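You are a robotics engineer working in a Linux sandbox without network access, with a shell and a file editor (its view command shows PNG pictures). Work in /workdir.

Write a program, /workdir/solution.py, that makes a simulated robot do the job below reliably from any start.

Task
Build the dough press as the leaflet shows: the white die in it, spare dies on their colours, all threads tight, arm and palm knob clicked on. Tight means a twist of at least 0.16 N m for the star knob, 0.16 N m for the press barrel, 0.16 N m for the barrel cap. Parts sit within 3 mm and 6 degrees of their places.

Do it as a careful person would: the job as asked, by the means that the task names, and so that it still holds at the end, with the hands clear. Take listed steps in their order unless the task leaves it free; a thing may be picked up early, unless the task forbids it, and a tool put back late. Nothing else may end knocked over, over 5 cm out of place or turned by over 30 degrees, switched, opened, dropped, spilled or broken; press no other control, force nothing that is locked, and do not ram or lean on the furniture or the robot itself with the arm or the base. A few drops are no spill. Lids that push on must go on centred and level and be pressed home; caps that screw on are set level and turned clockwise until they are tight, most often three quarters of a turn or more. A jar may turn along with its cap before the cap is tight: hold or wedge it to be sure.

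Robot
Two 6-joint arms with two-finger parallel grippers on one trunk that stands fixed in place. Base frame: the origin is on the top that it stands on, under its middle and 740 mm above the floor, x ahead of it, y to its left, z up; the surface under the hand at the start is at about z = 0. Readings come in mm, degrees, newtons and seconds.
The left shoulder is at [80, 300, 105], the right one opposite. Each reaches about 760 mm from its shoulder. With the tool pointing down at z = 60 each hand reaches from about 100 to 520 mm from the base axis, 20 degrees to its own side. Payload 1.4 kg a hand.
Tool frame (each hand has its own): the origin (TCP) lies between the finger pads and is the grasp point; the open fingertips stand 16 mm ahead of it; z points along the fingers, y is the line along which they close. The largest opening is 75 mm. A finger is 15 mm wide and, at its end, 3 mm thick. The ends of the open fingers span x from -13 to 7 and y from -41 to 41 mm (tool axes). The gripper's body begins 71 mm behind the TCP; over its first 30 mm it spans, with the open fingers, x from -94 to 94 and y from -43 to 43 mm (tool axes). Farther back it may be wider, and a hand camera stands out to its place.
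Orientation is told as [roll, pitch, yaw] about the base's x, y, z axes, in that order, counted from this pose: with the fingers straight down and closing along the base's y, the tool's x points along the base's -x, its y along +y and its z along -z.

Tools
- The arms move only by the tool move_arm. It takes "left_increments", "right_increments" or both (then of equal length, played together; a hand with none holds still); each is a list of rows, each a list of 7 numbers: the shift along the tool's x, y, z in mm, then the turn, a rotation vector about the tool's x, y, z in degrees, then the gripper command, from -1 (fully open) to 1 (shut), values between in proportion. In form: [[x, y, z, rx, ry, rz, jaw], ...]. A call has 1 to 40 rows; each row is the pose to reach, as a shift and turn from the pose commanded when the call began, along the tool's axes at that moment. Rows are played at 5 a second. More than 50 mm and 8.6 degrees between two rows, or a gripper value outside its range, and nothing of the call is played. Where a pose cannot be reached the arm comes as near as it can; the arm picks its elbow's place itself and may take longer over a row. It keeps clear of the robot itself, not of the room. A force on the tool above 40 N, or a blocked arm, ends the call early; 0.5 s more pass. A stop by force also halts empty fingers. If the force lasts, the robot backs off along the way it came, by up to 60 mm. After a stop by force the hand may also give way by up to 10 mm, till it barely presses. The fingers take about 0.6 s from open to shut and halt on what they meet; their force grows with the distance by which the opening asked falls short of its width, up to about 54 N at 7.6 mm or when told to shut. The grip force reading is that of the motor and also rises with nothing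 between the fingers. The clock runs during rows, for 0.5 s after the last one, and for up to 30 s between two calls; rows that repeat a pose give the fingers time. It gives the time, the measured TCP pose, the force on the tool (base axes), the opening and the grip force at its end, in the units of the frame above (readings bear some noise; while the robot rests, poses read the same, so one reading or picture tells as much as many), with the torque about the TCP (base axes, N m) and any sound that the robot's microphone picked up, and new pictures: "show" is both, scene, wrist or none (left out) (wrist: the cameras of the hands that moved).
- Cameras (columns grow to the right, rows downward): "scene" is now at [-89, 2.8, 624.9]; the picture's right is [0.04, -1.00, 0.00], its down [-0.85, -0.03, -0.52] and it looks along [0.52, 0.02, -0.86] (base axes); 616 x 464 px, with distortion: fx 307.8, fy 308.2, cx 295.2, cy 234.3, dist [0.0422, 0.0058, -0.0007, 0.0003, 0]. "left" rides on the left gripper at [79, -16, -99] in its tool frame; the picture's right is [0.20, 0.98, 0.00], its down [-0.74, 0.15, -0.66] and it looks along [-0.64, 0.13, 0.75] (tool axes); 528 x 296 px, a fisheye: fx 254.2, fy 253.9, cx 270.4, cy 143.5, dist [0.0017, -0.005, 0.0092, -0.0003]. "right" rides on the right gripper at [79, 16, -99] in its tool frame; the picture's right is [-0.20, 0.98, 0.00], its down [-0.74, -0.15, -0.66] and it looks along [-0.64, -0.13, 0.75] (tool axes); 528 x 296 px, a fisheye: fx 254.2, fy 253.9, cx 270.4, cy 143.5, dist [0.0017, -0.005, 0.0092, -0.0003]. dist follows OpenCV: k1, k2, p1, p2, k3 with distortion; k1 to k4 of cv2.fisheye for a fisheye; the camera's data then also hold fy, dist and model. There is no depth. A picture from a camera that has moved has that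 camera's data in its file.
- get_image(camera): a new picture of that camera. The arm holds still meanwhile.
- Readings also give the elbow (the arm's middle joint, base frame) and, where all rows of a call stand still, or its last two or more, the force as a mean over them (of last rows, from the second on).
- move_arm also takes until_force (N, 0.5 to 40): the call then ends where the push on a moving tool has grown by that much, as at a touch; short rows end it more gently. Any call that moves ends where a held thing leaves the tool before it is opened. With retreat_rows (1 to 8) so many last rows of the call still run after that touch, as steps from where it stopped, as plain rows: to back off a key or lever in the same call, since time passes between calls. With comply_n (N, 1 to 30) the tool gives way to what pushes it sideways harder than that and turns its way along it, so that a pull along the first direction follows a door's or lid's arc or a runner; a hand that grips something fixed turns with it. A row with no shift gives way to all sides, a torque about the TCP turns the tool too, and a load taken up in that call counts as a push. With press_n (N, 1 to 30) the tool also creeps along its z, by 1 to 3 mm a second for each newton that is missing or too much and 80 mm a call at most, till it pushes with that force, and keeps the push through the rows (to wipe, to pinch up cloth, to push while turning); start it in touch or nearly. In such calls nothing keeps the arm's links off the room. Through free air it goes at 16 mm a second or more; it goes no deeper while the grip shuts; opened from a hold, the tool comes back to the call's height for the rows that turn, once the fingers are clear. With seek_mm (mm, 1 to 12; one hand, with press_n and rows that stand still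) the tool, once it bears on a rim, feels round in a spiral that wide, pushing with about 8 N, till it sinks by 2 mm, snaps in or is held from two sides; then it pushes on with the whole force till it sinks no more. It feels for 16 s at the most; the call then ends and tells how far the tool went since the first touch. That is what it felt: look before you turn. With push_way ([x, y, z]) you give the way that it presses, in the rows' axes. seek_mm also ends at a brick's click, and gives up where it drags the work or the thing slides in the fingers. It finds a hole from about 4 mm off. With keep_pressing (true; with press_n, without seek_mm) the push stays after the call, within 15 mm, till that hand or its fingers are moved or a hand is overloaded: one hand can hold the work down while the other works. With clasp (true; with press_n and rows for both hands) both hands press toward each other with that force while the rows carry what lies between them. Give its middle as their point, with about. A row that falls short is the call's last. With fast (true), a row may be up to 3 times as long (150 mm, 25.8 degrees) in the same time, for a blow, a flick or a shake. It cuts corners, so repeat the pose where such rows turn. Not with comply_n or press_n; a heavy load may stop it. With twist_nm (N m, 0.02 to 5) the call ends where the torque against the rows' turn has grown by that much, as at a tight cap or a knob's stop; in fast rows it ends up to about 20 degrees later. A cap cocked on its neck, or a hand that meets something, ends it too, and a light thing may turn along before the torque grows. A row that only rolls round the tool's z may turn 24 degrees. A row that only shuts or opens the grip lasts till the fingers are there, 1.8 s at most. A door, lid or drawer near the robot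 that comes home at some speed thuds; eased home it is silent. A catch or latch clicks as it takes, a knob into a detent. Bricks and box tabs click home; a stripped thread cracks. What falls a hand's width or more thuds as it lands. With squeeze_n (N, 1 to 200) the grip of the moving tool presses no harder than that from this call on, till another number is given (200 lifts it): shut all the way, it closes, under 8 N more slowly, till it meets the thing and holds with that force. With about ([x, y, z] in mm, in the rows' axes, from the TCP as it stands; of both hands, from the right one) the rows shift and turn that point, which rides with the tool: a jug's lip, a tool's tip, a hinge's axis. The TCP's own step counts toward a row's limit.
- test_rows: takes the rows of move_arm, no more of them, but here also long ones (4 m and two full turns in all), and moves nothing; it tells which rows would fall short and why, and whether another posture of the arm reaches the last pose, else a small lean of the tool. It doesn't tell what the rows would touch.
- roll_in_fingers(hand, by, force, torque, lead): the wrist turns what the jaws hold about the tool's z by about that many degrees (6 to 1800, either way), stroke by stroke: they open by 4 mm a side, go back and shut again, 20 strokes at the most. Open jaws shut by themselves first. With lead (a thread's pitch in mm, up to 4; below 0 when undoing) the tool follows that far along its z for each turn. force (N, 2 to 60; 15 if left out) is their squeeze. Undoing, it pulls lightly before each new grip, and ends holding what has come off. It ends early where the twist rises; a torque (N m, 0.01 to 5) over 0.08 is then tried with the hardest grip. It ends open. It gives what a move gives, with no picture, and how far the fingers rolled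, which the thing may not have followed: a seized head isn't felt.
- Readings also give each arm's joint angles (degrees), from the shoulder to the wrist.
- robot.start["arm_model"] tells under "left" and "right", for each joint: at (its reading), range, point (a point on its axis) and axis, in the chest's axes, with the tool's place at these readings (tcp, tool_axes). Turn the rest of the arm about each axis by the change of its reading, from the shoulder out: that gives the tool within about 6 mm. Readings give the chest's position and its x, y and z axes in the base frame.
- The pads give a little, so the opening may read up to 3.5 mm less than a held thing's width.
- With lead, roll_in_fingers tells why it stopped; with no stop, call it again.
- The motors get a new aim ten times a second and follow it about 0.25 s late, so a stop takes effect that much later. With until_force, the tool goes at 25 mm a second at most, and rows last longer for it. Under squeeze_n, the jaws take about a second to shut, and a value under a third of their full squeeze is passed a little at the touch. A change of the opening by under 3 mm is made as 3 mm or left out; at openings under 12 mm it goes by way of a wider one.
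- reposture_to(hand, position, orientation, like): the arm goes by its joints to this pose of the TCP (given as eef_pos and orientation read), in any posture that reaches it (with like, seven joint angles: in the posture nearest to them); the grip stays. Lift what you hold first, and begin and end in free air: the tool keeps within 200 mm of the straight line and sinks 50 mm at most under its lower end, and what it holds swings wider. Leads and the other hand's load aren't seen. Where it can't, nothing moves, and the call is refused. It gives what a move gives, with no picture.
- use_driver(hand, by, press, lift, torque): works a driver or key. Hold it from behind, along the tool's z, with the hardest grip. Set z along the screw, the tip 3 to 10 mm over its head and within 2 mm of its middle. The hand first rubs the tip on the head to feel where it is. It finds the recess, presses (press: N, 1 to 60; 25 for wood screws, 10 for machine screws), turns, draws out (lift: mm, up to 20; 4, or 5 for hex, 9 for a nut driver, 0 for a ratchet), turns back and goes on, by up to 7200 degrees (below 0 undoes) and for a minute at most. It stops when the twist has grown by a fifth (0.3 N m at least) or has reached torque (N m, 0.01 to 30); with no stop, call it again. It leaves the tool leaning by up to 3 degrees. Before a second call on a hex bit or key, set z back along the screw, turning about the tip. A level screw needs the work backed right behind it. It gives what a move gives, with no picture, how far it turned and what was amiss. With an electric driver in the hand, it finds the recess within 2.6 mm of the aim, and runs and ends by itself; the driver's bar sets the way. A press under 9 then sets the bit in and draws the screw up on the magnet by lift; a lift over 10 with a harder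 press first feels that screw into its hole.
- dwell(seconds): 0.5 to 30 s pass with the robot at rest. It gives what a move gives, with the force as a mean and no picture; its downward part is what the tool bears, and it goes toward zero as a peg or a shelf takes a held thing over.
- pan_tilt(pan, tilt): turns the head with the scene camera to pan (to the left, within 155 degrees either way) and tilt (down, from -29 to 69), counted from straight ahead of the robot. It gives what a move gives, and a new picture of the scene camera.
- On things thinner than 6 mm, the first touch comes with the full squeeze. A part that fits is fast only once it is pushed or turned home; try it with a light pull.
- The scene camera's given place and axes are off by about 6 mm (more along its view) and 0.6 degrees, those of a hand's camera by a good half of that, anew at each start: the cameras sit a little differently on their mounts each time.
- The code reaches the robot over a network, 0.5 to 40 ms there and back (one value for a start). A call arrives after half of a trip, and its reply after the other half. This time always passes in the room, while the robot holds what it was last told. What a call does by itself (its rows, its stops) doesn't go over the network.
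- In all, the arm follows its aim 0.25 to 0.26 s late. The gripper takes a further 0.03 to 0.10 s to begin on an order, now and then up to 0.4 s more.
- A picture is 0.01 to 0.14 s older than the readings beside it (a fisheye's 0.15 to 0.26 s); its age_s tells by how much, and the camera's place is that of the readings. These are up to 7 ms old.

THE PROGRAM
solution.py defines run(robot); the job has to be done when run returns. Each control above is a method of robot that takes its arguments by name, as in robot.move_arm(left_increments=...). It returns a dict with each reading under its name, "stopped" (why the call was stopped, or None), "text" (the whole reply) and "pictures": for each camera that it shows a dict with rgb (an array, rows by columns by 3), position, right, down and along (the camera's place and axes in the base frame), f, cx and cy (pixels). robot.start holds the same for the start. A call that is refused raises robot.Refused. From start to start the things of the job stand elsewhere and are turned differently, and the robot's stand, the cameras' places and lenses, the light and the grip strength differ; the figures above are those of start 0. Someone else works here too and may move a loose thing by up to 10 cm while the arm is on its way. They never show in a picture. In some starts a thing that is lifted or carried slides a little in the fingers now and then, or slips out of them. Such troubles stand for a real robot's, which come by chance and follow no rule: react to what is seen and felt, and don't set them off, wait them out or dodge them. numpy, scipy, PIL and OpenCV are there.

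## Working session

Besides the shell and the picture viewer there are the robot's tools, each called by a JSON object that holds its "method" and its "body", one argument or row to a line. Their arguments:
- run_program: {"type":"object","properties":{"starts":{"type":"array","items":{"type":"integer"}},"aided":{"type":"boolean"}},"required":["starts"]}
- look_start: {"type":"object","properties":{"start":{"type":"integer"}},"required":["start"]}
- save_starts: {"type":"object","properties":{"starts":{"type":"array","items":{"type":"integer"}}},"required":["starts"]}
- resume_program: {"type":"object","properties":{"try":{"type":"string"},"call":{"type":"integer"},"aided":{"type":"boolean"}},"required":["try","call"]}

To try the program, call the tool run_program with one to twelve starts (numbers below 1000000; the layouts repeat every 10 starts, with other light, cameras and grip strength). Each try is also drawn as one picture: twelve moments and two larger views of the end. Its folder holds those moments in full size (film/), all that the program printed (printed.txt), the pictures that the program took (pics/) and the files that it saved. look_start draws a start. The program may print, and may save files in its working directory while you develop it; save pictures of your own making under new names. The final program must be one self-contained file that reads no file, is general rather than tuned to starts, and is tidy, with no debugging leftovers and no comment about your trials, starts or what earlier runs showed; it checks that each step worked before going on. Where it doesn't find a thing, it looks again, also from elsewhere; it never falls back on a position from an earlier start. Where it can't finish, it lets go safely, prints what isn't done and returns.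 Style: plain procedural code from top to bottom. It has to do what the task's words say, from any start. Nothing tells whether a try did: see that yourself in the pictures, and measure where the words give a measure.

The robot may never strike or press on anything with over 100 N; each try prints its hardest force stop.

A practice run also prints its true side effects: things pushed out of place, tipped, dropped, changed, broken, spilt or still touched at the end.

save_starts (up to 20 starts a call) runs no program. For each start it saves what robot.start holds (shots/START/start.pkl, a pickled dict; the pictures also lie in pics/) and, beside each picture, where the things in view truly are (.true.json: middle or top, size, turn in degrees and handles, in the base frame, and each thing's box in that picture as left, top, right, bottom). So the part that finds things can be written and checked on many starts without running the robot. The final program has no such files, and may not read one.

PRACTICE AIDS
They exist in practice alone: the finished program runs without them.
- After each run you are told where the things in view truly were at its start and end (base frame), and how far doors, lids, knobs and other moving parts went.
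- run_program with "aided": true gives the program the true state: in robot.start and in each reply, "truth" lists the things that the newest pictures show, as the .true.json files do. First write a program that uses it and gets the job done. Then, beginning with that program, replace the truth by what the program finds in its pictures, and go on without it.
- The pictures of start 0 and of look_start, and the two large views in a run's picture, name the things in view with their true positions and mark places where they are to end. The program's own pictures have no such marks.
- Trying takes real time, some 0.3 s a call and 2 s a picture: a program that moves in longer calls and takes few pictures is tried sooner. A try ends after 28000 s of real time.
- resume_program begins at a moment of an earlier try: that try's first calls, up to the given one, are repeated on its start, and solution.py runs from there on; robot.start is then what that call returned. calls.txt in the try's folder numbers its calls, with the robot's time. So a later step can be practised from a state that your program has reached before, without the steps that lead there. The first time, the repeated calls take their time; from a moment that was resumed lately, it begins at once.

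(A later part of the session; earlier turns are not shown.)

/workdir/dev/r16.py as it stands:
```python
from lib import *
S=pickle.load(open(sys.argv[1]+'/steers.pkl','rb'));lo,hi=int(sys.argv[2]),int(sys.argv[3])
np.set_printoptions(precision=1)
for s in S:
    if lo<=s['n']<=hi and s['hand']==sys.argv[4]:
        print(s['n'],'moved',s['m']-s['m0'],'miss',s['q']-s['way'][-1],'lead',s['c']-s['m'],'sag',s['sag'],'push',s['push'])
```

```bash
cd /workdir/dev; python3 r16.py ../runs/028_start265 384 600 left | awk '{print}' | sed 's/moved.*miss/miss/; s/push.*//' | awk 'NR%3==1' | head -30; grep -n "repo\|stopped\|out of reach" ../runs/028_start265/log.txt | cut -c1-330 | tail -8
```

```text
384 miss [ 0.1  0.1 -0.3 -0.2  0.5  0. ] lead [-0.4  0.9  1.1 -0.  -0.9 -0.8] sag [-0.   0.1 -0.1  0.3  0.1 -0.1] 
393 miss [ 0.9 -0.9  0.   0.8  1.6  0.3] lead [-1.1 -0.3 -1.1 -1.7 -2.  -0.9] sag [-0.  -0.   0.   0.2  0.1 -0.1] 
399 miss [-0.1 -0.3  0.1 -1.6 -0.1 -0.2] lead [ 0.4  1.3  0.8  0.5 -0.6 -0.4] sag [-0.   0.1 -0.1  0.4 -0.  -0. ] 
405 miss [ 0.  -0.1  0.3  0.3 -0.5  0.2] lead [ 0.2  1.   0.6 -0.6  0.9  0.5] sag [ 0.   0.1 -0.1  0.3 -0.   0. ] 
423 miss [-0.1 -0.5 -0.3  1.6  0.2 -0.2] lead [-0.4 -0.3  1.3 -1.6  0.5  0.8] sag [-0.2  0.1  0.1 -0.1  0.1  0.1] 
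433 miss [ 0.2  0.1 -0.   0.3  0.2 -0.2] lead [ 0.2  1.2  0.8 -0.9  0.5  0.5] sag [-0.2  0.1 -0.  -0.   0.  -0. ] 
437 miss [-0.1 -0.2 -0.2  0.  -0.4  0.1] lead [-0.4  0.8  0.8 -0.8  1.   0.3] sag [-0.2  0.2 -0.1 -0.  -0.1 -0.1] 
445 miss [ 0.2 -0.2  0.1 -0.3  0.3  0.3] lead [ 0.3  1.2  1.1  1.2 -1.   0.3] sag [-0.1  0.2  0.1  0.1 -0.1 -0.1] 
452 miss [-0.  -0.8  0.2 -0.4  0.2  0.1] lead [-0.3  0.4  1.5  1.4 -1.5  0.2] sag [-0.1  0.2  0.1  0.1 -0.1 -0.1] 
461 miss [-0.5  0.1 -0.3 -0.   0.1 -0.2] lead [ 0.8  1.4  1.3 -0.1 -2.5  0.7] sag [-0.1  0.2  0.1  0.1 -0.1 -0.1] 
470 miss [ 0.2 -0.2 -0.3  0.3  0.5 -0.1] lead [-0.2  1.5  0.2  3.3 -2.4 -0.9] sag [-0.1  0.2  0.1  0.1 -0.1 -0.1] 
479 miss [-0.5 -0.3 -0.1  0.3  0.1 -0.4] lead [ 1.   1.2 -0.7 -0.4 -3.7  1.2] sag [-0.1  0.2  0.1  0.1 -0.1 -0.1] 
487 miss [-0.1  0.4  0.5 -0.3 -0.4 -0.4] lead [ 0.4 -0.9 -1.3  1.   0.9  0.8] sag [-0.1  0.2  0.1  0.1 -0.1 -0.1] 
526 miss [ 0.4  0.  -0.7  0.3 -0.7  1. ] lead [-1.2  0.5  1.9 -0.9  2.1 -0.7] sag [-0.4 -0.1  0.3  0.1  0.1 -0.3] 
529 miss [ 0.1  0.1 -0.1 -0.2 -0.7  0.5] lead [-1.3 -1.2  2.  -0.7  2.2 -2.1] sag [-0.4 -0.4  0.5 -0.1  0.1 -0.3] 
533 miss [ 0.2 -1.6  2.3 -0.7 -1.5  0.5] lead [-1.4 -0.8 -1.3  1.1  0.6 -2. ] sag [-0.4 -0.4  0.5 -0.1  0.1 -0.3] 
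541 miss [-0.   0.2  0.4  0.7 -0.9  0.3] lead [-1.4  1.  -2.2 -2.5  2.4 -2.2] sag [-0.6 -0.1 -0.2 -0.1  0.4 -0.6] 
548 miss [ 0.3  0.1  1.4 -1.4  0.1  0.1] lead [-1.3  0.3 -1.   0.3 -0.4 -1.9] sag [-0.6 -0.1 -0.2 -0.1  0.4 -0.6] 
553 miss [ 0.3 -0.8 -0.4  1.  -0.   0.2] lead [-1.2  1.1  0.6 -1.6  1.  -1.4] sag [-0.6 -0.1 -0.5  0.2  0.4 -0.6] 
562 miss [ 0.6 -0.4 -0.1  0.8  0.4 -0. ] lead [-0.8  1.8  0.1 -4.3  0.4 -1.7] sag [-0.6 -0.1 -0.5  0.2  0.4 -0.6] 
571 miss [ 0.4 -0.2 -0.3  0.2 -0.   1.8] lead [-1.9  1.6  0.5 -3.3  2.1 -3.2] sag [-0.6 -0.1 -0.5  0.2  0.4 -0.6] 
580 miss [ 0.1 -0.3 -0.2  0.3  0.5 -0. ] lead [ 0.   1.8  1.1 -2.2 -3.9 -1.9] sag [-0.6 -0.1 -0.5  0.2  0.4 -0.6] 
589 miss [ 0.2 -0.5  0.3 -0.7  0.2  0.8] lead [-1.1 -0.5 -0.2 -1.  -0.7 -2.5] sag [-0.6 -0.1 -0.5  0.2  0.4 -0.6] 
594 miss [ 0.6 -0.   1.  -0.1 -0.5  0.9] lead [-1.5 -0.8 -2.4  0.9  1.7 -2. ] sag [-0.6 -0.1 -0.5  0.2  0.4 -0.6] 
8:[3 6s]    repo r 0  [ 398.3 -293.5  125.1] e [ 1. 25. 73. 82. 89.  1.] F [0.2, 0.1, 0.4] [0.0, 0.01, -0.03] op 74.9 
503:[192 311s]    move l 21 {'fast': True} [493.1 387.  200.1] e [-13.  33.  45.  83.  75. -49.] F [-7.2, -2.7, -3.5] [-0.04, 0.05, 0.07] op 15.4 stopped in row 6 (left hand): the held thing left the tool; the commanded pose is now the measured one
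506:[193 311s]    repo l 0  [495.7 390.6 187.5] e [-13.  34.  45.  83.  74. -50.] F [5.7, 2.3, 2.4] [0.04, -0.04, -0.05] op 15.0 
1492:[419 660s]    move l 8 {'fast': True} [ 197.7 -135.9  129.1] e [ 72.  45.  39.  86.  81. -40.] F [-4.0, 12.1, -5.1] [-0.11, 0.02, 0.03] op 74.9 left hand out of reach, approached as far as the arm can: row 4 (row 4: joint 4 at its end (1 is at the shoulder); short by 30.0 mm and 10.0 degrees)
1493:[419 660s] TROUBLE ('drip cup',) the left arm stopped: a pose was out of reach
1495:[420 661s]    repo l 0  [ 194.9 -135.   129.8] e [ 72.  45.  40.  86.  81. -40.] F [-0.2, -0.8, 0.3] [0.08, 0.0, -0.02] op 74.9 
1842:[499 779s]    move r 5 {'fast': False} [ 285.1 -271.8   55.6] e [  9.   1. 119.  59.  88. -14.] F [0.7, -0.3, 0.5] [0.04, 0.04, -0.01] op 0.0 stopped in row 5 (right hand): the held thing left the tool; the commanded pose is now the measured one
1847:[500 780s]    repo r 0  [ 285.4 -272.5   55.5] e [  9.   1. 119.  59.  88. -14.] F [0.3, 0.5, -0.4] [0.02, 0.02, 0.02] op 0.0 
```

```bash
cd /workdir; wc -l src/*.py; cat src/55_motion.py
```

```text
   131 src/10_geometry.py
   160 src/20_shapes.py
   171 src/30_vision.py
   170 src/40_belief.py
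   111 src/45_look.py
   290 src/47_find.py
   115 src/50_room.py
   145 src/55_motion.py
   195 src/60_plan.py
   141 src/65_seek.py
   276 src/70_handle.py
   140 src/80_run.py
  2045 total
# ---------------------------------------------------------------- moving the arms
# The joints are springs with friction: a command leads its joint by the friction's share, and by that of a wanted force.

LAG = np.array([0.4, 0.8, 0.95, 0.72, 0.72, 0.62])
STIFFNESS = np.radians([80, 80, 80, 10, 10, 10])
WEIGHTS = {'barrel': 2.3, 'barrel cap': 1.3, 'plunger': 0.8, 'press arm': 1.2, 'drip cup': 0.8}


def act(control, **arguments):
    """Calls a control of the robot and takes in its readings."""
    reply = getattr(JOB['robot'], control)(**arguments)
    if 'left_eef_pos' in reply:
        JOB['reading'] = reply
        for hand in SIDE:
            JOB[hand]['motors'] = inverse(hand, read_pose(hand))
    return reply


def anchor(hand):
    """Commands the pose that the tool has, so that the commanded pose is known again."""
    arm, reading = JOB[hand], JOB['reading']
    arm['command'] = arm['motors']
    act('reposture_to', hand=hand, position=reading[hand + '_eef_pos'], orientation=reading[hand + '_orientation'])
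    arm['adrift'] = False


def play(hand, commands, **options):
    """Plays joint commands as rows; raises if they were cut short or the hand lost its load."""
    arm = JOB[hand]
    for k in range(0, len(commands), 40):
        poses = forward(hand, [arm['command'], *commands[k:k + 40]])
        steps = untwist(inv(poses[:-1]) @ poses[1:])
        fast = bool(norm(steps[:, :3], axis=1).max() > 48 or norm(steps[:, 3:], axis=1).max() > 8)
        rows = np.c_[untwist(inv(poses[0]) @ poses[1:]), np.full(len(steps), 1 - arm['opening'] / 37.5)]
        reply = act('move_arm', **{hand + '_increments': rows.tolist()}, fast=fast, **options)
        arm['command'] = commands[k:k + 40][-1]
        halted = reply['stopped'] or 'out of reach' in reply['text'] and 'a pose was out of reach'
        if halted:
            arm['command'], arm['push'], arm['adrift'] = arm['motors'], np.zeros(6), True
        load = load_of(hand)
        if load and reply[hand + '_opening'] < arm['held width'] - 5:
            note_fall(load[0])
            raise RuntimeError('the %s slipped out of the fingers' % load[0])
        if halted and 'torque grew' in halted:
            break
        if halted:
            raise RuntimeError('the %s arm stopped: %s' % (hand, halted))
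    return reply


def lead_for(hand, q, force):
    """The lead by which the joints bear the load's weight and push the load, or else the fingertips, with a force."""
    load = load_of(hand)
    at = apply(forward(hand, q) @ load[1], SHAPES[load[0]]['middle'][None])[0] if load else forward(hand, q)[:3, 3]
    force = np.add(force, (0, 0, WEIGHTS.get(load[0], 0.2) if load else 0))
    return joint_twists(hand, q)[0].T @ np.r_[force, np.radians(np.cross(at, force))] * 0.0573 / STIFFNESS


def steer(hand, way, rest=2, force=(0, 0, 0), **options):
    """Follows true joint angles, one for each row, with a lead against friction and for a force."""
    arm = JOB[hand]
    if arm['adrift']:
        anchor(hand)
    bend, before = posture(hand) - arm['motors'], arm['motors']
    lead = arm['sag'] + np.clip(arm['command'] - before - arm['push'] - arm['sag'], -2 * LAG, 2 * LAG)
    here, heading, commands = before, np.zeros(6), []
    for q in np.array(way) - bend:
        moving = abs(q - here) > 0.05
        heading = np.where(moving, np.sign(q - here), heading)
        lead = np.where(moving & (heading * (lead - arm['sag']) < 0.6 * LAG), arm['sag'] + 0.9 * heading * LAG, lead)
        here = np.where(moving, q, here)
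        commands.append(here + lead)
    push = lead_for(hand, way[-1], force)
    commands = commands + np.linspace(arm['push'], push, len(commands) + 1)[1:]
    arm['push'] = push
    reply = play(hand, [*commands] + [commands[-1]] * rest, **options)
    if rest > 1 and not np.any(force):
        surprise = np.clip(arm['command'] - arm['motors'] - push - heading * LAG - arm['sag'], -0.7, 0.7)
        arm['sag'] = np.clip(arm['sag'] + 0.45 * surprise * (heading * (arm['motors'] - before) > 0.5), -1.2, 1.2)
    return reply


def paced(hand, way, mm):
    """Cuts a way into rows of at most so many mm, easing in and out."""
    poses = forward(hand, way)
    steps = untwist(inv(poses[:-1]) @ poses[1:])
    lengths = np.max([norm(steps[:, :3], axis=1), 3 * norm(steps[:, 3:], axis=1), 4 * abs(np.diff(way, axis=0)[:, :5]).max(1)], 0)
    marks = np.r_[0, np.cumsum(lengths + 1e-6)]
    count = int(marks[-1] / mm + 0.6) + 1 + (marks[-1] > mm)
    ramp = np.arange(1, count + 1)
    pace = np.minimum(1, np.minimum(ramp / 2, ramp[::-1] / 2.5))
    return np.stack([np.interp(np.cumsum(pace) / pace.sum() * marks[-1], marks, joint) for joint in np.transpose(way)], 1)


def travel(hand, goal, rest=2):
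    steer(hand, paced(hand, find_way(hand, goal), 46 if load_of(hand) else 56), rest)


def line_to(hand, T):
    """The joint angles along the straight line from the tool to a pose."""
    start = where(hand)
    return joints_for(hand, start @ twist(np.linspace(0, 1, 12)[:, None] * untwist(inv(start) @ T)))


def glide(hand, T, mm=12, **options):
    way = line_to(hand, T)
    if slack(hand, way[-1]) < -6:
        raise RuntimeError('a pose is beyond the %s arm' % hand)
    return steer(hand, paced(hand, way, mm), **options)


def draw_back(hand, T, rest):
    """Moves the tool straight towards a pose, as far as the joints allow."""
    way = line_to(hand, T)
    steer(hand, paced(hand, way[:max(2, np.cumprod(slack(hand, way) > -5).sum())], 12), rest)


def settle(hand, T, across, upright):
    """Corrects the tool's place, twice at most, till it is within these tolerances."""
    for _ in range(2):
        if norm((where(hand) - T)[:3, 3] / (across, across, upright)) < 1:
            break
        glide(hand, T, rest=1)


def relax(hand):
    """Lets the arm stop pushing."""
    arm = JOB[hand]
    rows = 1 + int(abs(arm['push']).sum() / 7)
    arm['push'] = lead_for(hand, posture(hand), 0)
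    play(hand, np.linspace(arm['command'], arm['motors'] + arm['sag'] + arm['push'], rows + 1)[1:])


def set_jaws(hand, opening, squeeze=200):
    if JOB[hand]['adrift']:
        anchor(hand)
    JOB[hand]['opening'] = float(opening)
    return play(hand, [JOB[hand]['command']], squeeze_n=squeeze)[hand + '_opening']


def park(hand):
    if abs(posture(hand) - PARKED).max() > 8:
        travel(hand, PARKED, 0)
```

```bash
cd /workdir; cat src/70_handle.py
```

```text
# ---------------------------------------------------------------- taking and leaving parts

def hand_over(name, to, cov):
    """From now on the thing goes with another."""
    T, _, known = relative(name, to)
    believe(name, T, known + cov, to)


def aim(name, pose):
    """The tool pose that brings a held part to a pose."""
    return pose @ inv(JOB['things'][name]['pose'])


def grasp(name, hand, grip):
    """Closes a hand on a part; tells whether the part was where it was thought to be, and the napkin no nearer."""
    park(other_hand(hand))
    JOB[hand]['opening'] = 75.0
    doubt(name, spread(1.5, 1))
    ready = backed_off(name, grip['pose'])
    for _ in range(3):
        travel(hand, joints_for(hand, where(name) @ ready), 3)
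        picture = look(hand)
        if not spot(name, picture, (0, spread(5, 7))):
            JOB['not at'].setdefault(name, []).append(mark(where(name), name))
            lose(name)
            scan(picture, [name])
            return False
        if norm((where(name) @ ready - where(hand))[:3, 3]) < 9:
            break
    if napkin_gap(middle_of(name)) < 70:
        risk = cloth_risk(name, where(name) @ grip['pose'])
        chart_napkin(picture)
        if cloth_risk(name, where(name) @ grip['pose']) > max(risk + 2, 7):
            return False
    JOB[hand]['opening'] = wide(name)
    glide(hand, where(name) @ ready @ shift(z=12), rest=1)
    for short in (4.5, 0):
        glide(hand, where(name) @ grip['pose'] @ shift(z=-short))
    settle(hand, where(name) @ grip['pose'], 1.8, 1.4)
    width = set_jaws(hand, 0)
    if not -5 < width - grip['width'] < 3:
        doubt(name, SLID)
        raise RuntimeError('missed the %s' % name)
    JOB[hand].update({'held width': width, 'grip': grip['pose']})
    JOB['fallen'].discard(name)
    JOB['not at'].pop(name, None)
    off = untwist(relative(name, hand)[0] @ grip['pose']) * (1, 0, 1, 0, 1, 0)
    carry = adjoint(grip['pose'] @ shift(z=grip['depth']))
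    believe(name, twist(off) @ inv(grip['pose']), carry @ spread((1.5, 0.3, 1.5), (0.6, 2.5, 1.5)) @ carry.T, hand)
    return True


def let_go(name, hand, on, cov):
    grip = inv(JOB['things'][name]['pose'])
    hand_over(name, on, cov)
    set_jaws(hand, wide(name))
    draw_back(hand, where(name) @ backed_off(name, grip), 3)


def study(name, hand, *more):
    """Looks at a part and at what it is to go on, with both hands' cameras and any more; tells whether the part is seen."""
    doubt(name, spread(0.3, 0.3))
    pictures, press_seen = [look(camera) for camera in (hand, other_hand(hand), *more)], []
    for picture in pictures:
        press_seen.append(spot('stand', picture, (0, NUDGED)))
        press_seen += [spot(other, picture) for other in ('press arm', 'barrel', 'plunger') if other in JOB['done']]
    if False in press_seen and True not in press_seen and not spot('stand', look('scene'), (0, NUDGED)):
        raise RuntimeError('the stand is not where it was')
    return follow(name, pictures)


def offset(name):
    """A part's place over its seat."""
    return (inv(seat_of(name)) @ where(name))[:3, 3]


def note_fall(name):
    """A part that left the fingers over its seat has dropped on to that; elsewhere it has to be looked for."""
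    parent, seat, rims, fastening = STEPS[name]
    if norm(offset(name)[:2]) > 6:
        JOB['fallen'].add(name)
        lose(name)
    else:
        height = 0 if fastening == 'laid' else min(offset(name)[2], rims[-1][0] - 2)
        believe(name, seat @ shift(z=height), spread((2, 2, 5), 4), parent)


def set_down(name, hand, place):
    park(other_hand(hand))
    grip = inv(JOB['things'][name]['pose'])
    places = place @ turn('z', turns_of(name, 10))
    place = places[handling_costs(hand, name, places, grip, 30).argmin()]
    travel(hand, joints_for(hand, aim(name, shift(z=25) @ place)), 3)
    follow(name, [look(hand)])
    glide(hand, aim(name, shift(z=5) @ place), rest=0)
    glide(hand, aim(name, shift(z=-2.5) @ place), 3)
    landed = shift(*(where(name) - place)[:2, 3]) @ place
    let_go(name, hand, None, spread(1, 1))
    believe(name, landed, resting_doubt(name, landed))


def over_seat(name, heading, height, aside=(0, 0, 0)):
    return aim(name, shift(*aside) @ seat_of(name) @ turn('z', heading) @ shift(z=height))


RASTER = [(0, 0)] + [(out, across * (-1) ** k) for k, (out, across) in enumerate(
    [(0, 1.5), (0, 1.5), (0.7, 1.5), (0.7, 2), (-0.7, 2), (-0.7, 2), (-1.4, 2), (-1.4, 2.5), (0, 2.5), (1.4, 2.5), (1.4, 2.5),
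     (2.1, 2.5), (2.1, 3), (0.7, 3), (-0.7, 3), (-2.1, 3), (-2.1, 3), (-2.8, 3), (0, 3), (2.8, 3)])]


def feel_in(name, hand, heading, rim, sink):
    """Lowers the part past a rim; if it bears on it, slides it lightly to and fro till it sinks.

    A die needs only to be centred: the fingertips may bear on the rim, and it drops in when it is let go.
    """
    if offset(name)[2] > rim + 4:
        glide(hand, over_seat(name, heading, rim + 3), 8, rest=3)
        study(name, hand)
    settle(hand, over_seat(name, heading, rim + 2), 0.6, 1.5)
    glide(hand, over_seat(name, heading, rim - 4.5), 2, rest=3, force=(0, 0, -0.3))
    outward = unit((seat_of(name) - shift(60, 300 * SIDE[hand]))[:3, 3] * (1, 1, 0))
    drag = 0.8
    for k, (out, across) in enumerate(RASTER):
        study(name, hand)
        if offset(name)[2] < rim - sink or SHAPES[name] is DIE and k > 2 and norm(offset(name)[:2]) < 1:
            return
        aside = out * outward + across * np.cross([0, 0, 1], outward)
        way = unit((seat_of(name)[:3, 3] + aside - where(name)[:3, 3]) * (1, 1, 0))
        glide(hand, over_seat(name, heading, offset(name)[2] - 2, aside), 2, rest=3, force=drag * way - (0, 0, 1))
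        drag = np.clip(drag + 0.15 * (seat_of(name)[:3, 3] + aside - where(name)[:3, 3]) @ way, 0, 3)
    raise RuntimeError('the %s does not go in' % name)


def press(hand, force, rest=2):
    return glide(hand, shift(z=-0.5 * np.sign(force)) @ where(hand), rest=rest, force=(0, 0, -force))


def holder_of(name):
    return JOB['things'][name]['on'] if JOB['things'][name]['on'] in SIDE else None


def bring(name):
    """Takes a part, by way of the table if need be, into a hand that can seat it."""
    folds = 0
    for _ in range(10):
        if holder_of(name):
            return holder_of(name)
        seek(name)
        doubtful = fallen(name) or name in JOB['not at'] or lean(where(name)) > 5 or napkin_gap(middle_of(name)) < 70
        covered = doubtful and look_closely(name)
        hand, grip, place = plan(name)
        if folds < 3 and (covered or cloth_risk(name, where(name) @ grip['pose']) > 7):
            folds += 1
            fold_napkin(middle_of(name)[:2])
            continue
        if grasp(name, hand, grip):
            draw_back(hand, shift(z=30) @ where(hand), 0)
            if place is not None:
                set_down(name, hand, place)
    raise RuntimeError('could not get a good grip on the %s' % name)


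def observe(name, hand, height):
    """Has the other hand watch a part's seat; tells whether the part is seen."""
    lowered = shift(z=-offset(name)[2]) @ where(hand)
    postures = list(joints_for(hand, np.array([where(hand), lowered, lowered @ shift(z=-40)])))
    placed = watch(other_hand(hand), seat_of(name)[:3, 3] + (0, 0, height), [name, STEPS[name][0]], hand + ' camera', others=postures)
    return study(name, hand) if placed else study(name, hand, 'scene')


def line_up(name, hand):
    """Brings the held part over its seat; returns the turn in which it is to go on."""
    costs = seating_costs(hand, name, inv(JOB['things'][name]['pose'])[None])[0]
    if costs.min() >= BARRED:
        put_aside(hand)
        raise RuntimeError('the %s cannot be seated with this grip' % name)
    heading = turns_of(name, 10)[np.argmin(costs + whim(len(costs)))]
    travel(hand, joints_for(hand, over_seat(name, heading, hover(name))), 3)
    observe(name, hand, np.mean(STEPS[name][2], 0)[0])
    return heading


def put_aside(hand):
    """Sets down what a hand holds, at a free place."""
    name, held = load_of(hand)
    places = free_places(name) + free_places(name, True)
    costs = [handling_costs(hand, name, place @ turn('z', turns_of(name, 10)), inv(held), 30).min() + lean(place) / 3
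             for place in places]
    if not places or min(costs) >= BARRED:
        raise RuntimeError('found no place for the %s' % name)
    set_down(name, hand, places[np.argmin(costs)])


def lay_in(name, hand, heading):
    glide(hand, over_seat(name, heading, -1.5), 8)
    let_go(name, hand, STEPS[name][0], spread(1.5, 1.5))


def click_on(name, hand, heading):
    glide(hand, over_seat(name, heading, max(0, offset(name)[2] - 5)), 3, rest=0)
    for force in (5, 10, 16, 22, 28, 34):
        if 'heard' in press(hand, force)['text']:
            break
    relax(hand)
    let_go(name, hand, STEPS[name][0], spread(1.5, 1.5))
    doubt('stand', NUDGED / 4)


PITCHES = {'star knob': 1.25, 'barrel': 2.0, 'barrel cap': 2.0}
FIRM = 0.5


def swing(name, hand, grip, headings, heights, pace=56, **options):
    """Turns the tool about the seat's axis, from one heading and height to another."""
    poses = seat_of(name) @ turn('z', np.linspace(*headings, 30)) @ shift(z=np.linspace(*heights, 30)) @ grip
    return steer(hand, paced(hand, joints_for(hand, poses), pace), **options)


def stroke_ends(name, hand, grip, heading):
    """The headings between which the hand can turn the part."""
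    ends = []
    for way in (1, -1):
        headings = heading + way * np.arange(0, 220, 5.0)
        poses = seat_of(name) @ turn('z', headings) @ shift(z=[[0], [8]]) @ grip
        costs = strain_of(hand, poses[..., None, :, :], wide(name), name).max(0)
        ends.append(headings[max(0, np.cumprod(costs < 15).sum() - 1)])
    return ends


def screw_on(name, hand, heading):
    """Turns the part in strokes till the twist rises, and then makes sure that it is tight."""
    parent, seat = STEPS[name][:2]
    press(hand, 2)
    press(hand, 4, 3)
    study(name, hand)
    park(other_hand(hand))
    grip, height = inv(JOB['things'][name]['pose']), offset(name)[2]
    believe(name, seat @ shift(z=height), spread((0.4, 0.4, 2), 0.7), parent)
    first, last = stroke_ends(name, hand, JOB[hand]['grip'], heading)
    start, torque, droop, to_go = heading, 0, 0, 2.2 * 360 * max(height, 4) / PITCHES[name]
    for stroke in itertools.count():
        if set_jaws(hand, 0, 22) < JOB[hand]['held width'] - 6:
            raise RuntimeError('missed the %s' % name)
        droop = np.clip(droop + 0.6 * (height - (inv(seat_of(name)) @ where(hand) @ inv(grip))[2, 3]), -2, 7)
        lower = max(0, height - PITCHES[name] * (start - last) / 360)
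        reply = swing(name, hand, grip, (start, last), (height, lower), 22, rest=1, force=(0, 0, -(stroke < 2)), twist_nm=0.3)
        held = inv(seat_of(name)) @ where(hand) @ inv(grip)
        end = last + (angle(held[1, 0], held[0, 0]) - last + 90) % 360 - 90
        height, to_go = np.interp(end, (last, start), (lower, height)), to_go - max(start - end, 40)
        if reply['stopped'] or reply[hand + '_wrist_torque'][2] > 0.25:
            set_jaws(hand, 0)
            for _ in range(6):
                reply = swing(name, hand, grip, (end, end - 1.5), (height, height))
                end, torque = end - 1.5, reply[hand + '_wrist_torque'][2]
                if torque > FIRM:
                    break
            relax(hand)
        set_jaws(hand, wide(name))
        if torque > FIRM or to_go < 0:
            break
        start, grip = first, JOB[hand]['grip']
        swing(name, hand, grip, (end, start), (height, height + droop))
        settle(hand, seat_of(name) @ turn('z', start) @ shift(z=height + droop) @ grip, 2, 1.5)
        relax(hand)
    swing(name, hand, grip, (end, heading), (height, height), rest=0)
    draw_back(hand, seat_of(name) @ turn('z', heading) @ shift(z=height) @ backed_off(name, grip), 3)
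    JOB['things'][name]['pose'] = seat @ shift(z=height)
    doubt('stand', NUDGED / 4)
    if torque < FIRM:
        raise RuntimeError('the %s does not get tight' % name)
    observe(name, hand, SHAPES[name]['middle'][2] / 2)


FASTEN = {'laid': lay_in, 'clicked': click_on, 'screwed': screw_on}
```

```bash
cd /workdir; cat src/80_run.py; cat dev/hooks.py; cat dev/f1.py; cat dev/build.py
```

```text
# ---------------------------------------------------------------- the job

def engaged(name):
    """Whether a part is past the last rim on its way, and only has to be made fast."""
    parent, _, rims, fastening = STEPS[name]
    return fastening != 'laid' and JOB['things'][name]['on'] == parent and norm(offset(name)[:2]) < 3 and offset(name)[2] < rims[-1][0] - 1


def take_hold_again(name):
    """Grips a part on its seat; returns the hand and the part's turn."""
    costs = {hand: seating_costs(hand, name, column(name, 'pose')) + (2 * column(name, 'cost') + column(name, 'seating'))[:, None]
             for hand in SIDE}
    hand = min(SIDE, key=lambda hand: costs[hand].min())
    style, k = np.unravel_index(costs[hand].argmin(), costs[hand].shape)
    heading = turns_of(name, 10)[k]
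    JOB['things'][name]['pose'] = STEPS[name][1] @ turn('z', heading) @ shift(z=offset(name)[2])
    if costs[hand].min() >= BARRED or not grasp(name, hand, GRIPS[name][style]):
        raise RuntimeError('cannot take hold of the %s again' % name)
    return hand, heading


def seated(name):
    """Whether a part is within the tolerances. It cannot sink into its seat, so what seems to lie lower counts less."""
    T, allowed = inv(seat_of(name)) @ where(name), 2.4 + 0.3 * JOB['tries']
    return max(norm(T[:2, 3]), T[2, 3], -T[2, 3] / 2, lean(T) / 1.4 + min(T[2, 3], 0)) < allowed


def check_seat(name, hand):
    """Makes sure that a part that was let go sits in its place; in doubt it is looked at from elsewhere."""
    parent, seat = STEPS[name][:2]
    if not study(name, hand) or not seated(name):
        doubt(name, spread(1, 2))
        watch(hand, middle_of(name), [name, parent], other_hand(hand) + ' camera')
        if not study(name, hand, 'scene'):
            JOB['fallen'].add(name)
            find_anew([name], look('scene'))
            raise RuntimeError('the %s is not seen in its place' % name)
    if not seated(name):
        raise RuntimeError('the %s is not in its place' % name)
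    T = inv(seat_of(name)) @ where(name)
    believe(name, seat @ turn('z', angle(T[1, 0], T[0, 0])), spread(0.4, (0.4, 0.4, 0.7)), parent)


def surround(name):
    """Brings both cameras to a part that may lie in its seat after all; returns the hand that looks from above."""
    parent, seat = STEPS[name][:2]
    believe(name, seat, spread(2, 3), parent)
    hand = 'left' if middle_of(name)[1] > 0 else 'right'
    if not watch(hand, middle_of(name), [name, parent]):
        raise RuntimeError('cannot get a view of the %s' % name)
    watch(other_hand(hand), middle_of(name), [name, parent], hand + ' camera')
    return hand


def fit_part(name):
    parent, _, rims, fastening = STEPS[name]
    near_seat = JOB['things'][name]['on'] == parent and norm(offset(name)) < 6
    if fastening == 'laid' and near_seat and JOB['tries'] % 2:
        hand = surround(name)
    elif engaged(name):
        hand, heading = take_hold_again(name)
        FASTEN[fastening](name, hand, heading)
    else:
        hand = bring(name)
        heading = line_up(name, hand)
        for rim, sink in rims:
            feel_in(name, hand, heading, rim, sink)
        FASTEN[fastening](name, hand, heading)
    check_seat(name, hand)
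    JOB['done'].append(name)


def withdraw(hand):
    """Gets a hand clear of the work: a held part goes straight up, empty fingers open and go straight back."""
    load = load_of(hand)
    if abs(posture(hand) - PARKED).max() < 8:
        return
    if JOB[hand]['adrift']:
        anchor(hand)
    relax(hand)
    if load:
        over = offset(load[0])
        draw_back(hand, shift(z=max(10, hover(load[0]) - over[2]) if norm(over[:2]) < 15 else 10) @ where(hand), 2)
    else:
        set_jaws(hand, min(75, JOB['reading'][hand + '_opening'] + 18))
        if room(hand, posture(hand), JOB[hand]['opening']) < 20:
            draw_back(hand, where(hand) @ shift(z=-45), 2)
    park(hand)


def attempt(action, *arguments):
    """Carries out an action; tells whether it went well."""
    try:
        action(*arguments)
    except (RuntimeError, ValueError, JOB['robot'].Refused) as trouble:
        print('trouble:', trouble)
        return False
    return True


def persist(action, *arguments):
    """Tries an action several times, with the hands withdrawn and the table looked over in between."""
    for tries in range(6):
        JOB['tries'] = tries
        if attempt(action, *arguments):
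            JOB['tries'] = 0
            return True
        for hand in 2 * sorted(SIDE, key=lambda hand: bool(load_of(hand))):
            attempt(withdraw, hand)
            forget_bends(hand, 0.07)
        attempt(survey)
        for hand in SIDE:
            if load_of(hand) and tries > 1:
                attempt(put_aside, hand)
            if not load_of(hand) and tries in (2, 4):
                forget_bends(hand, 0.4)
                attempt(calibrate, hand)
    return False


def run(robot):
    JOB.update(robot=robot, reading=robot.start)
    start_belief()
    for hand in SIDE:
        spot(hand, take_in(hand, robot.start['pictures'][hand]))
    picture = take_in('scene', robot.start['pictures']['scene'])
    for names in (FIXTURES[:1], FIXTURES):
        scan(picture, names)
    going = persist(survey) and all(persist(calibrate, hand) for hand in ('right', 'left'))
    for _ in range(len(STEPS) + 5):
        review(look('scene'))
        to_do = [name for name in STEPS if name not in JOB['done']]
        if not going or not to_do:
            break
        going = persist(fit_part, to_do[0])
    for hand in SIDE:
        if load_of(hand):
            attempt(put_aside, hand)
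        attempt(park, hand)
    print('not done: ' + ', '.join(to_do) if to_do else 'the dough press is built')

# ================= DEV ONLY
import pickle, time, traceback, os
np.set_printoptions(precision=1,suppress=True,linewidth=220)
DEV={'n':0,'log':open('log.txt','w'),'pics':[],'t0':time.time(),'truth':{},'k':0}
TRUE={'dough press stand':'stand','dough press leaflet':'leaflet','die board':'left board','press parts board':'right board','steel drip cup':'drip cup','press plunger':'plunger','press barrel':'barrel',**{c+' press die':c+' die' for c in('red','yellow','green','blue','white')}}
def log(*a):
    print('[%d %.0fs]'%(DEV['n'],JOB['reading']['time']),*a,file=DEV['log']);DEV['log'].flush()
def say(*a): log(*a);print('[%d]'%DEV['n'],*a)
def true_pose(n,t):
    R=turn('z',t['yaw']+(90 if n=='leaflet' else 0));c=t['centre']
    if n in('stand','leaflet','left board','right board'): return shift(c[0],c[1],0)@R
    return shift(*c)@R@shift(-53.5*(n=='press arm'),0,-t['size'][2]/2)
def brief(T): return '(%.1f %.1f %.1f | %.1f %.1f yaw %.1f)'%(*T[:3,3],np.degrees(T[0,2]),np.degrees(T[1,2]),angle(T[1,0],T[0,0]))
_act=act
def act(control,**k):
    DEV['n']+=1
    r=_act(control,**k)
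    for t in r.get('truth') or []: DEV['truth'][TRUE.get(t['name'],t['name'])]=dict(t,n=DEV['n'])
    extra=[l for l in r['text'].split('\n') if not l.startswith(('time:','left_','right_','chest','head pan','left joints','right joints')) and l.strip()]
    if control=='test_rows': log('  test',r['text'][:200].replace('\n',' / '))
    elif control!='get_image':
        h=k.get('hand') or ('left' if 'left_increments' in k else 'right')
        o={a:(np.round(b,2).tolist() if a in('push_way','about') else b) for a,b in k.items() if 'increments' not in a and a not in('hand','position','orientation')}
        log('  ',control[:4],h[0],len(k.get(h+'_increments',[])),o or '',where(h)[:3,3],'e',JOB[h]['motors'].round(0),'F',r[h+'_wrist_force'],r[h+'_wrist_torque'],'op',r[h+'_opening'],' / '.join(extra)[:400])
    return r
_take_in=take_in
def take_in(camera,picture):
    p=_take_in(camera,picture);p['fits']=[];p['n']=DEV['n'];flush_pics();DEV['pics'].append(p)
    pickle.dump(({k:v for k,v in JOB.items() if k!='robot' and k!='reading'},{k:v for k,v in JOB['reading'].items() if k!='pictures'},{k:p[k] for k in p if k not in('smooth','channels','level','ridges','fits','maps')},DEV['truth']),open('v%03d.pkl'%DEV['n'],'wb'))
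    return p
def flush_pics():
    for p in DEV['pics']:
        im=cv2.resize(np.ascontiguousarray(p['rgb'][...,::-1]),None,fx=2,fy=2,interpolation=cv2.INTER_CUBIC)
        for f in p['fits']:
            for u,g in zip(f['pixels'],f['hits']):
                x,y=np.round((u+.5)*2-.5).astype(int)
                if 0<=x<im.shape[1]-1 and 0<=y<im.shape[0]-1: im[y:y+2,x:x+2]=(0,255,0) if g>.4 else (255,0,255)
        cv2.imwrite('v%03d.jpg'%p['n'],im[::-1,::-1] if p['model']=='fisheye' else im)
    DEV['pics']=[]
_match=match
def match(name,picture,*a,**k):
    f=_match(name,picture,*a,**k);DEV['last']=f
    if f: picture.setdefault('fits',[]).append(f)
    return f
_spot=spot
def spot(name,picture,*a,**k):
    before=relative(name,picture['camera'])[0];r=_spot(name,picture,*a,**k);f=DEV['last']
    d=untwist(inv(before)@relative(name,picture['camera'])[0]);t=DEV['truth'].get(name);e=''
    if t and t['n']==picture.get('n'):
        c=apply(where(name),np.array([[53.5*(name=='press arm'),0,t['size'][2]/2]]))[0];e='err %s tilt %.0f/%s'%(c-t['centre'],lean(where(name)),t.get('tilt',0))
    log('spot',name,picture['camera'][:5],r,'m %.2f n %d s %.1f'%(f['match'],f['amount'],f['strain']) if f else '','d',d,e)
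    return r
def snapshot(tag):
    pickle.dump({k:v for k,v in JOB.items() if k!='robot' and k!='reading'},open('snap%03d.pkl'%DEV['n'],'wb'));log('SNAP',tag)
def guarded(f):
    def run(robot):
        try: f(robot)
        except Exception: say(traceback.format_exc()[-900:])
        flush_pics();pickle.dump(DEV.get('steers'),open('steers.pkl','wb'));say('real %.0f s, sim %.0f s, cpu %.0f s'%(time.time()-DEV['t0'],JOB['reading']['time'],time.process_time()))
    return run
_glide=glide
def glide(hand,T,*a,**k):
    r=_glide(hand,T,*a,**k);l=load_of(hand)
    if l and norm(offset(l[0])[:2])<12:
        S=seat_of(l[0]);w=inv(S)@T@l[1]
        log('      want',w[:3,3],'got',offset(l[0]),'tilt',np.degrees((inv(S)@where(l[0]))[:2,2]),'f',np.array(k.get('force',0)),'lead',JOB[hand]['command']-JOB[hand]['motors'])
    return r
def seen(name): 
    t=DEV['truth'].get(name,{});return '%s c=%s yaw %s tilt %s (call %s)'%(name,t.get('centre'),t.get('yaw'),t.get('tilt'),t.get('n'))
_swing=swing
def swing(name,h,grip,hs,*c,**k):
    A=seat_of(name);r=_swing(name,h,grip,hs,*c,**k);a,b=hs
    w=inv(A@turn('z',b))@where(h)@inv(grip)
    if b<a: log('      swing %.0f short %.1f'%(b-a,angle(w[1,0],w[0,0])),w[:3,3],'h %.1f'%c[0][1],'tq',r[h+'_wrist_torque'],'grip',r[h+'_grip_force'],'STOP' if r['stopped'] else '')
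    return r
_study=study
def study(name,*cameras):
    r=_study(name,*cameras);T=inv(seat_of(name))@where(name);c=relative(name,STEPS[name][0])[2]
    log('  == STUDY',name,offset(name),'tilt',np.degrees(T[:2,2]),'sd',np.sqrt(np.diag(c))[:3].round(2).tolist(),seen(name));return r
_agreement=agreement
def agreement(name,picture):
    r=_agreement(name,picture);log('   agree %.2f'%r);return r
_steer=steer
def steer(hand,way,rest=2,force=(0,0,0),**k):
    a=JOB[hand];m0=a['motors'].copy();sag=a['sag'].copy();r=_steer(hand,way,rest,force,**k);l=load_of(hand)
    DEV.setdefault('steers',[]).append(dict(n=DEV['n'],hand=hand,way=np.array(way),m0=m0,m=a['motors'],c=a['command'],push=a['push'],sag=sag,rest=rest,force=np.array(force),load=l,u=lead_for(hand,posture(hand),(0,0,1))-lead_for(hand,posture(hand),0),q=posture(hand)))
    return r
def traced(name,show=lambda r:''):
    f=globals()[name]
    def g(*a,**k):
        w=[x if isinstance(x,(str,float,int)) else '.' for x in a];log('>>',name,*w)
        if name=='fit_part': snapshot(a[0])
        r=f(*a,**k);log('<<',name,*w,show(r));return r
    globals()[name]=g
for _n in ('survey','calibrate','fold_napkin','fit_part','withdraw','put_aside','set_down','take_hold_again','surround','check_seat','feel_in','let_go'): traced(_n)
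traced('look_closely',str);traced('body_cost',str);traced('grasp',str);traced('line_up',str);traced('watch',str)
traced('plan',lambda r:(r[0],round(angle(np.hypot(r[1]['pose'][0,2],r[1]['pose'][1,2]),-r[1]['pose'][2,2])),r[1]['width'],None if r[2] is None else brief(r[2])))
_scan=scan
def scan(picture,names):
    was=[n for n in names if lost(n)];_scan(picture,names);picture['fits']=[f for f in picture.get('fits',[]) if f['match']>.5]
    def err(n):
        t=DEV['truth'].get(n);return (apply(where(n),np.array([[53.5*(n=='press arm'),0,t['size'][2]/2]]))[0]-t['centre'])[:2].round().tolist() if t else middle_of(n)
    if was: log('SCAN',picture['camera'],{n:None if lost(n) else err(n) for n in was})
def attempt(action,*a):
    try: action(*a)
    except (RuntimeError,ValueError,JOB['robot'].Refused) as e:
        say('TROUBLE',a,str(e)[:300]);DEV['troubles']=DEV.get('troubles',0)+1
        if DEV['troubles']>DEV.get('most',99): raise Exception('too many troubles')
        return False
    return True
DEV['most']=5
run=guarded(run)
"""build.py final | build.py exp.py [snapshot.pkl]"""
import glob,sys,base64,zlib,pickle
s=''.join(open(f).read() for f in sorted(glob.glob('/workdir/src/*.py'))).rstrip()+'\n'
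if sys.argv[1]!='final':
    s+=open('/workdir/dev/hooks.py').read()
    if len(sys.argv)>2:
        b=base64.b64encode(zlib.compress(open(sys.argv[2],'rb').read())).decode()
        s+=f"import base64,zlib\ndef restore(robot):\n    JOB.update(pickle.loads(zlib.decompress(base64.b64decode('{b}'))),robot=robot,reading=robot.start);DEV['n']={int(sys.argv[2][-7:-4])}\n"
    s+=open(sys.argv[1]).read()
open('/workdir/solution.py','w').write(s);compile(s,'solution.py','exec');print(len(s.split('\n')),'lines')
```

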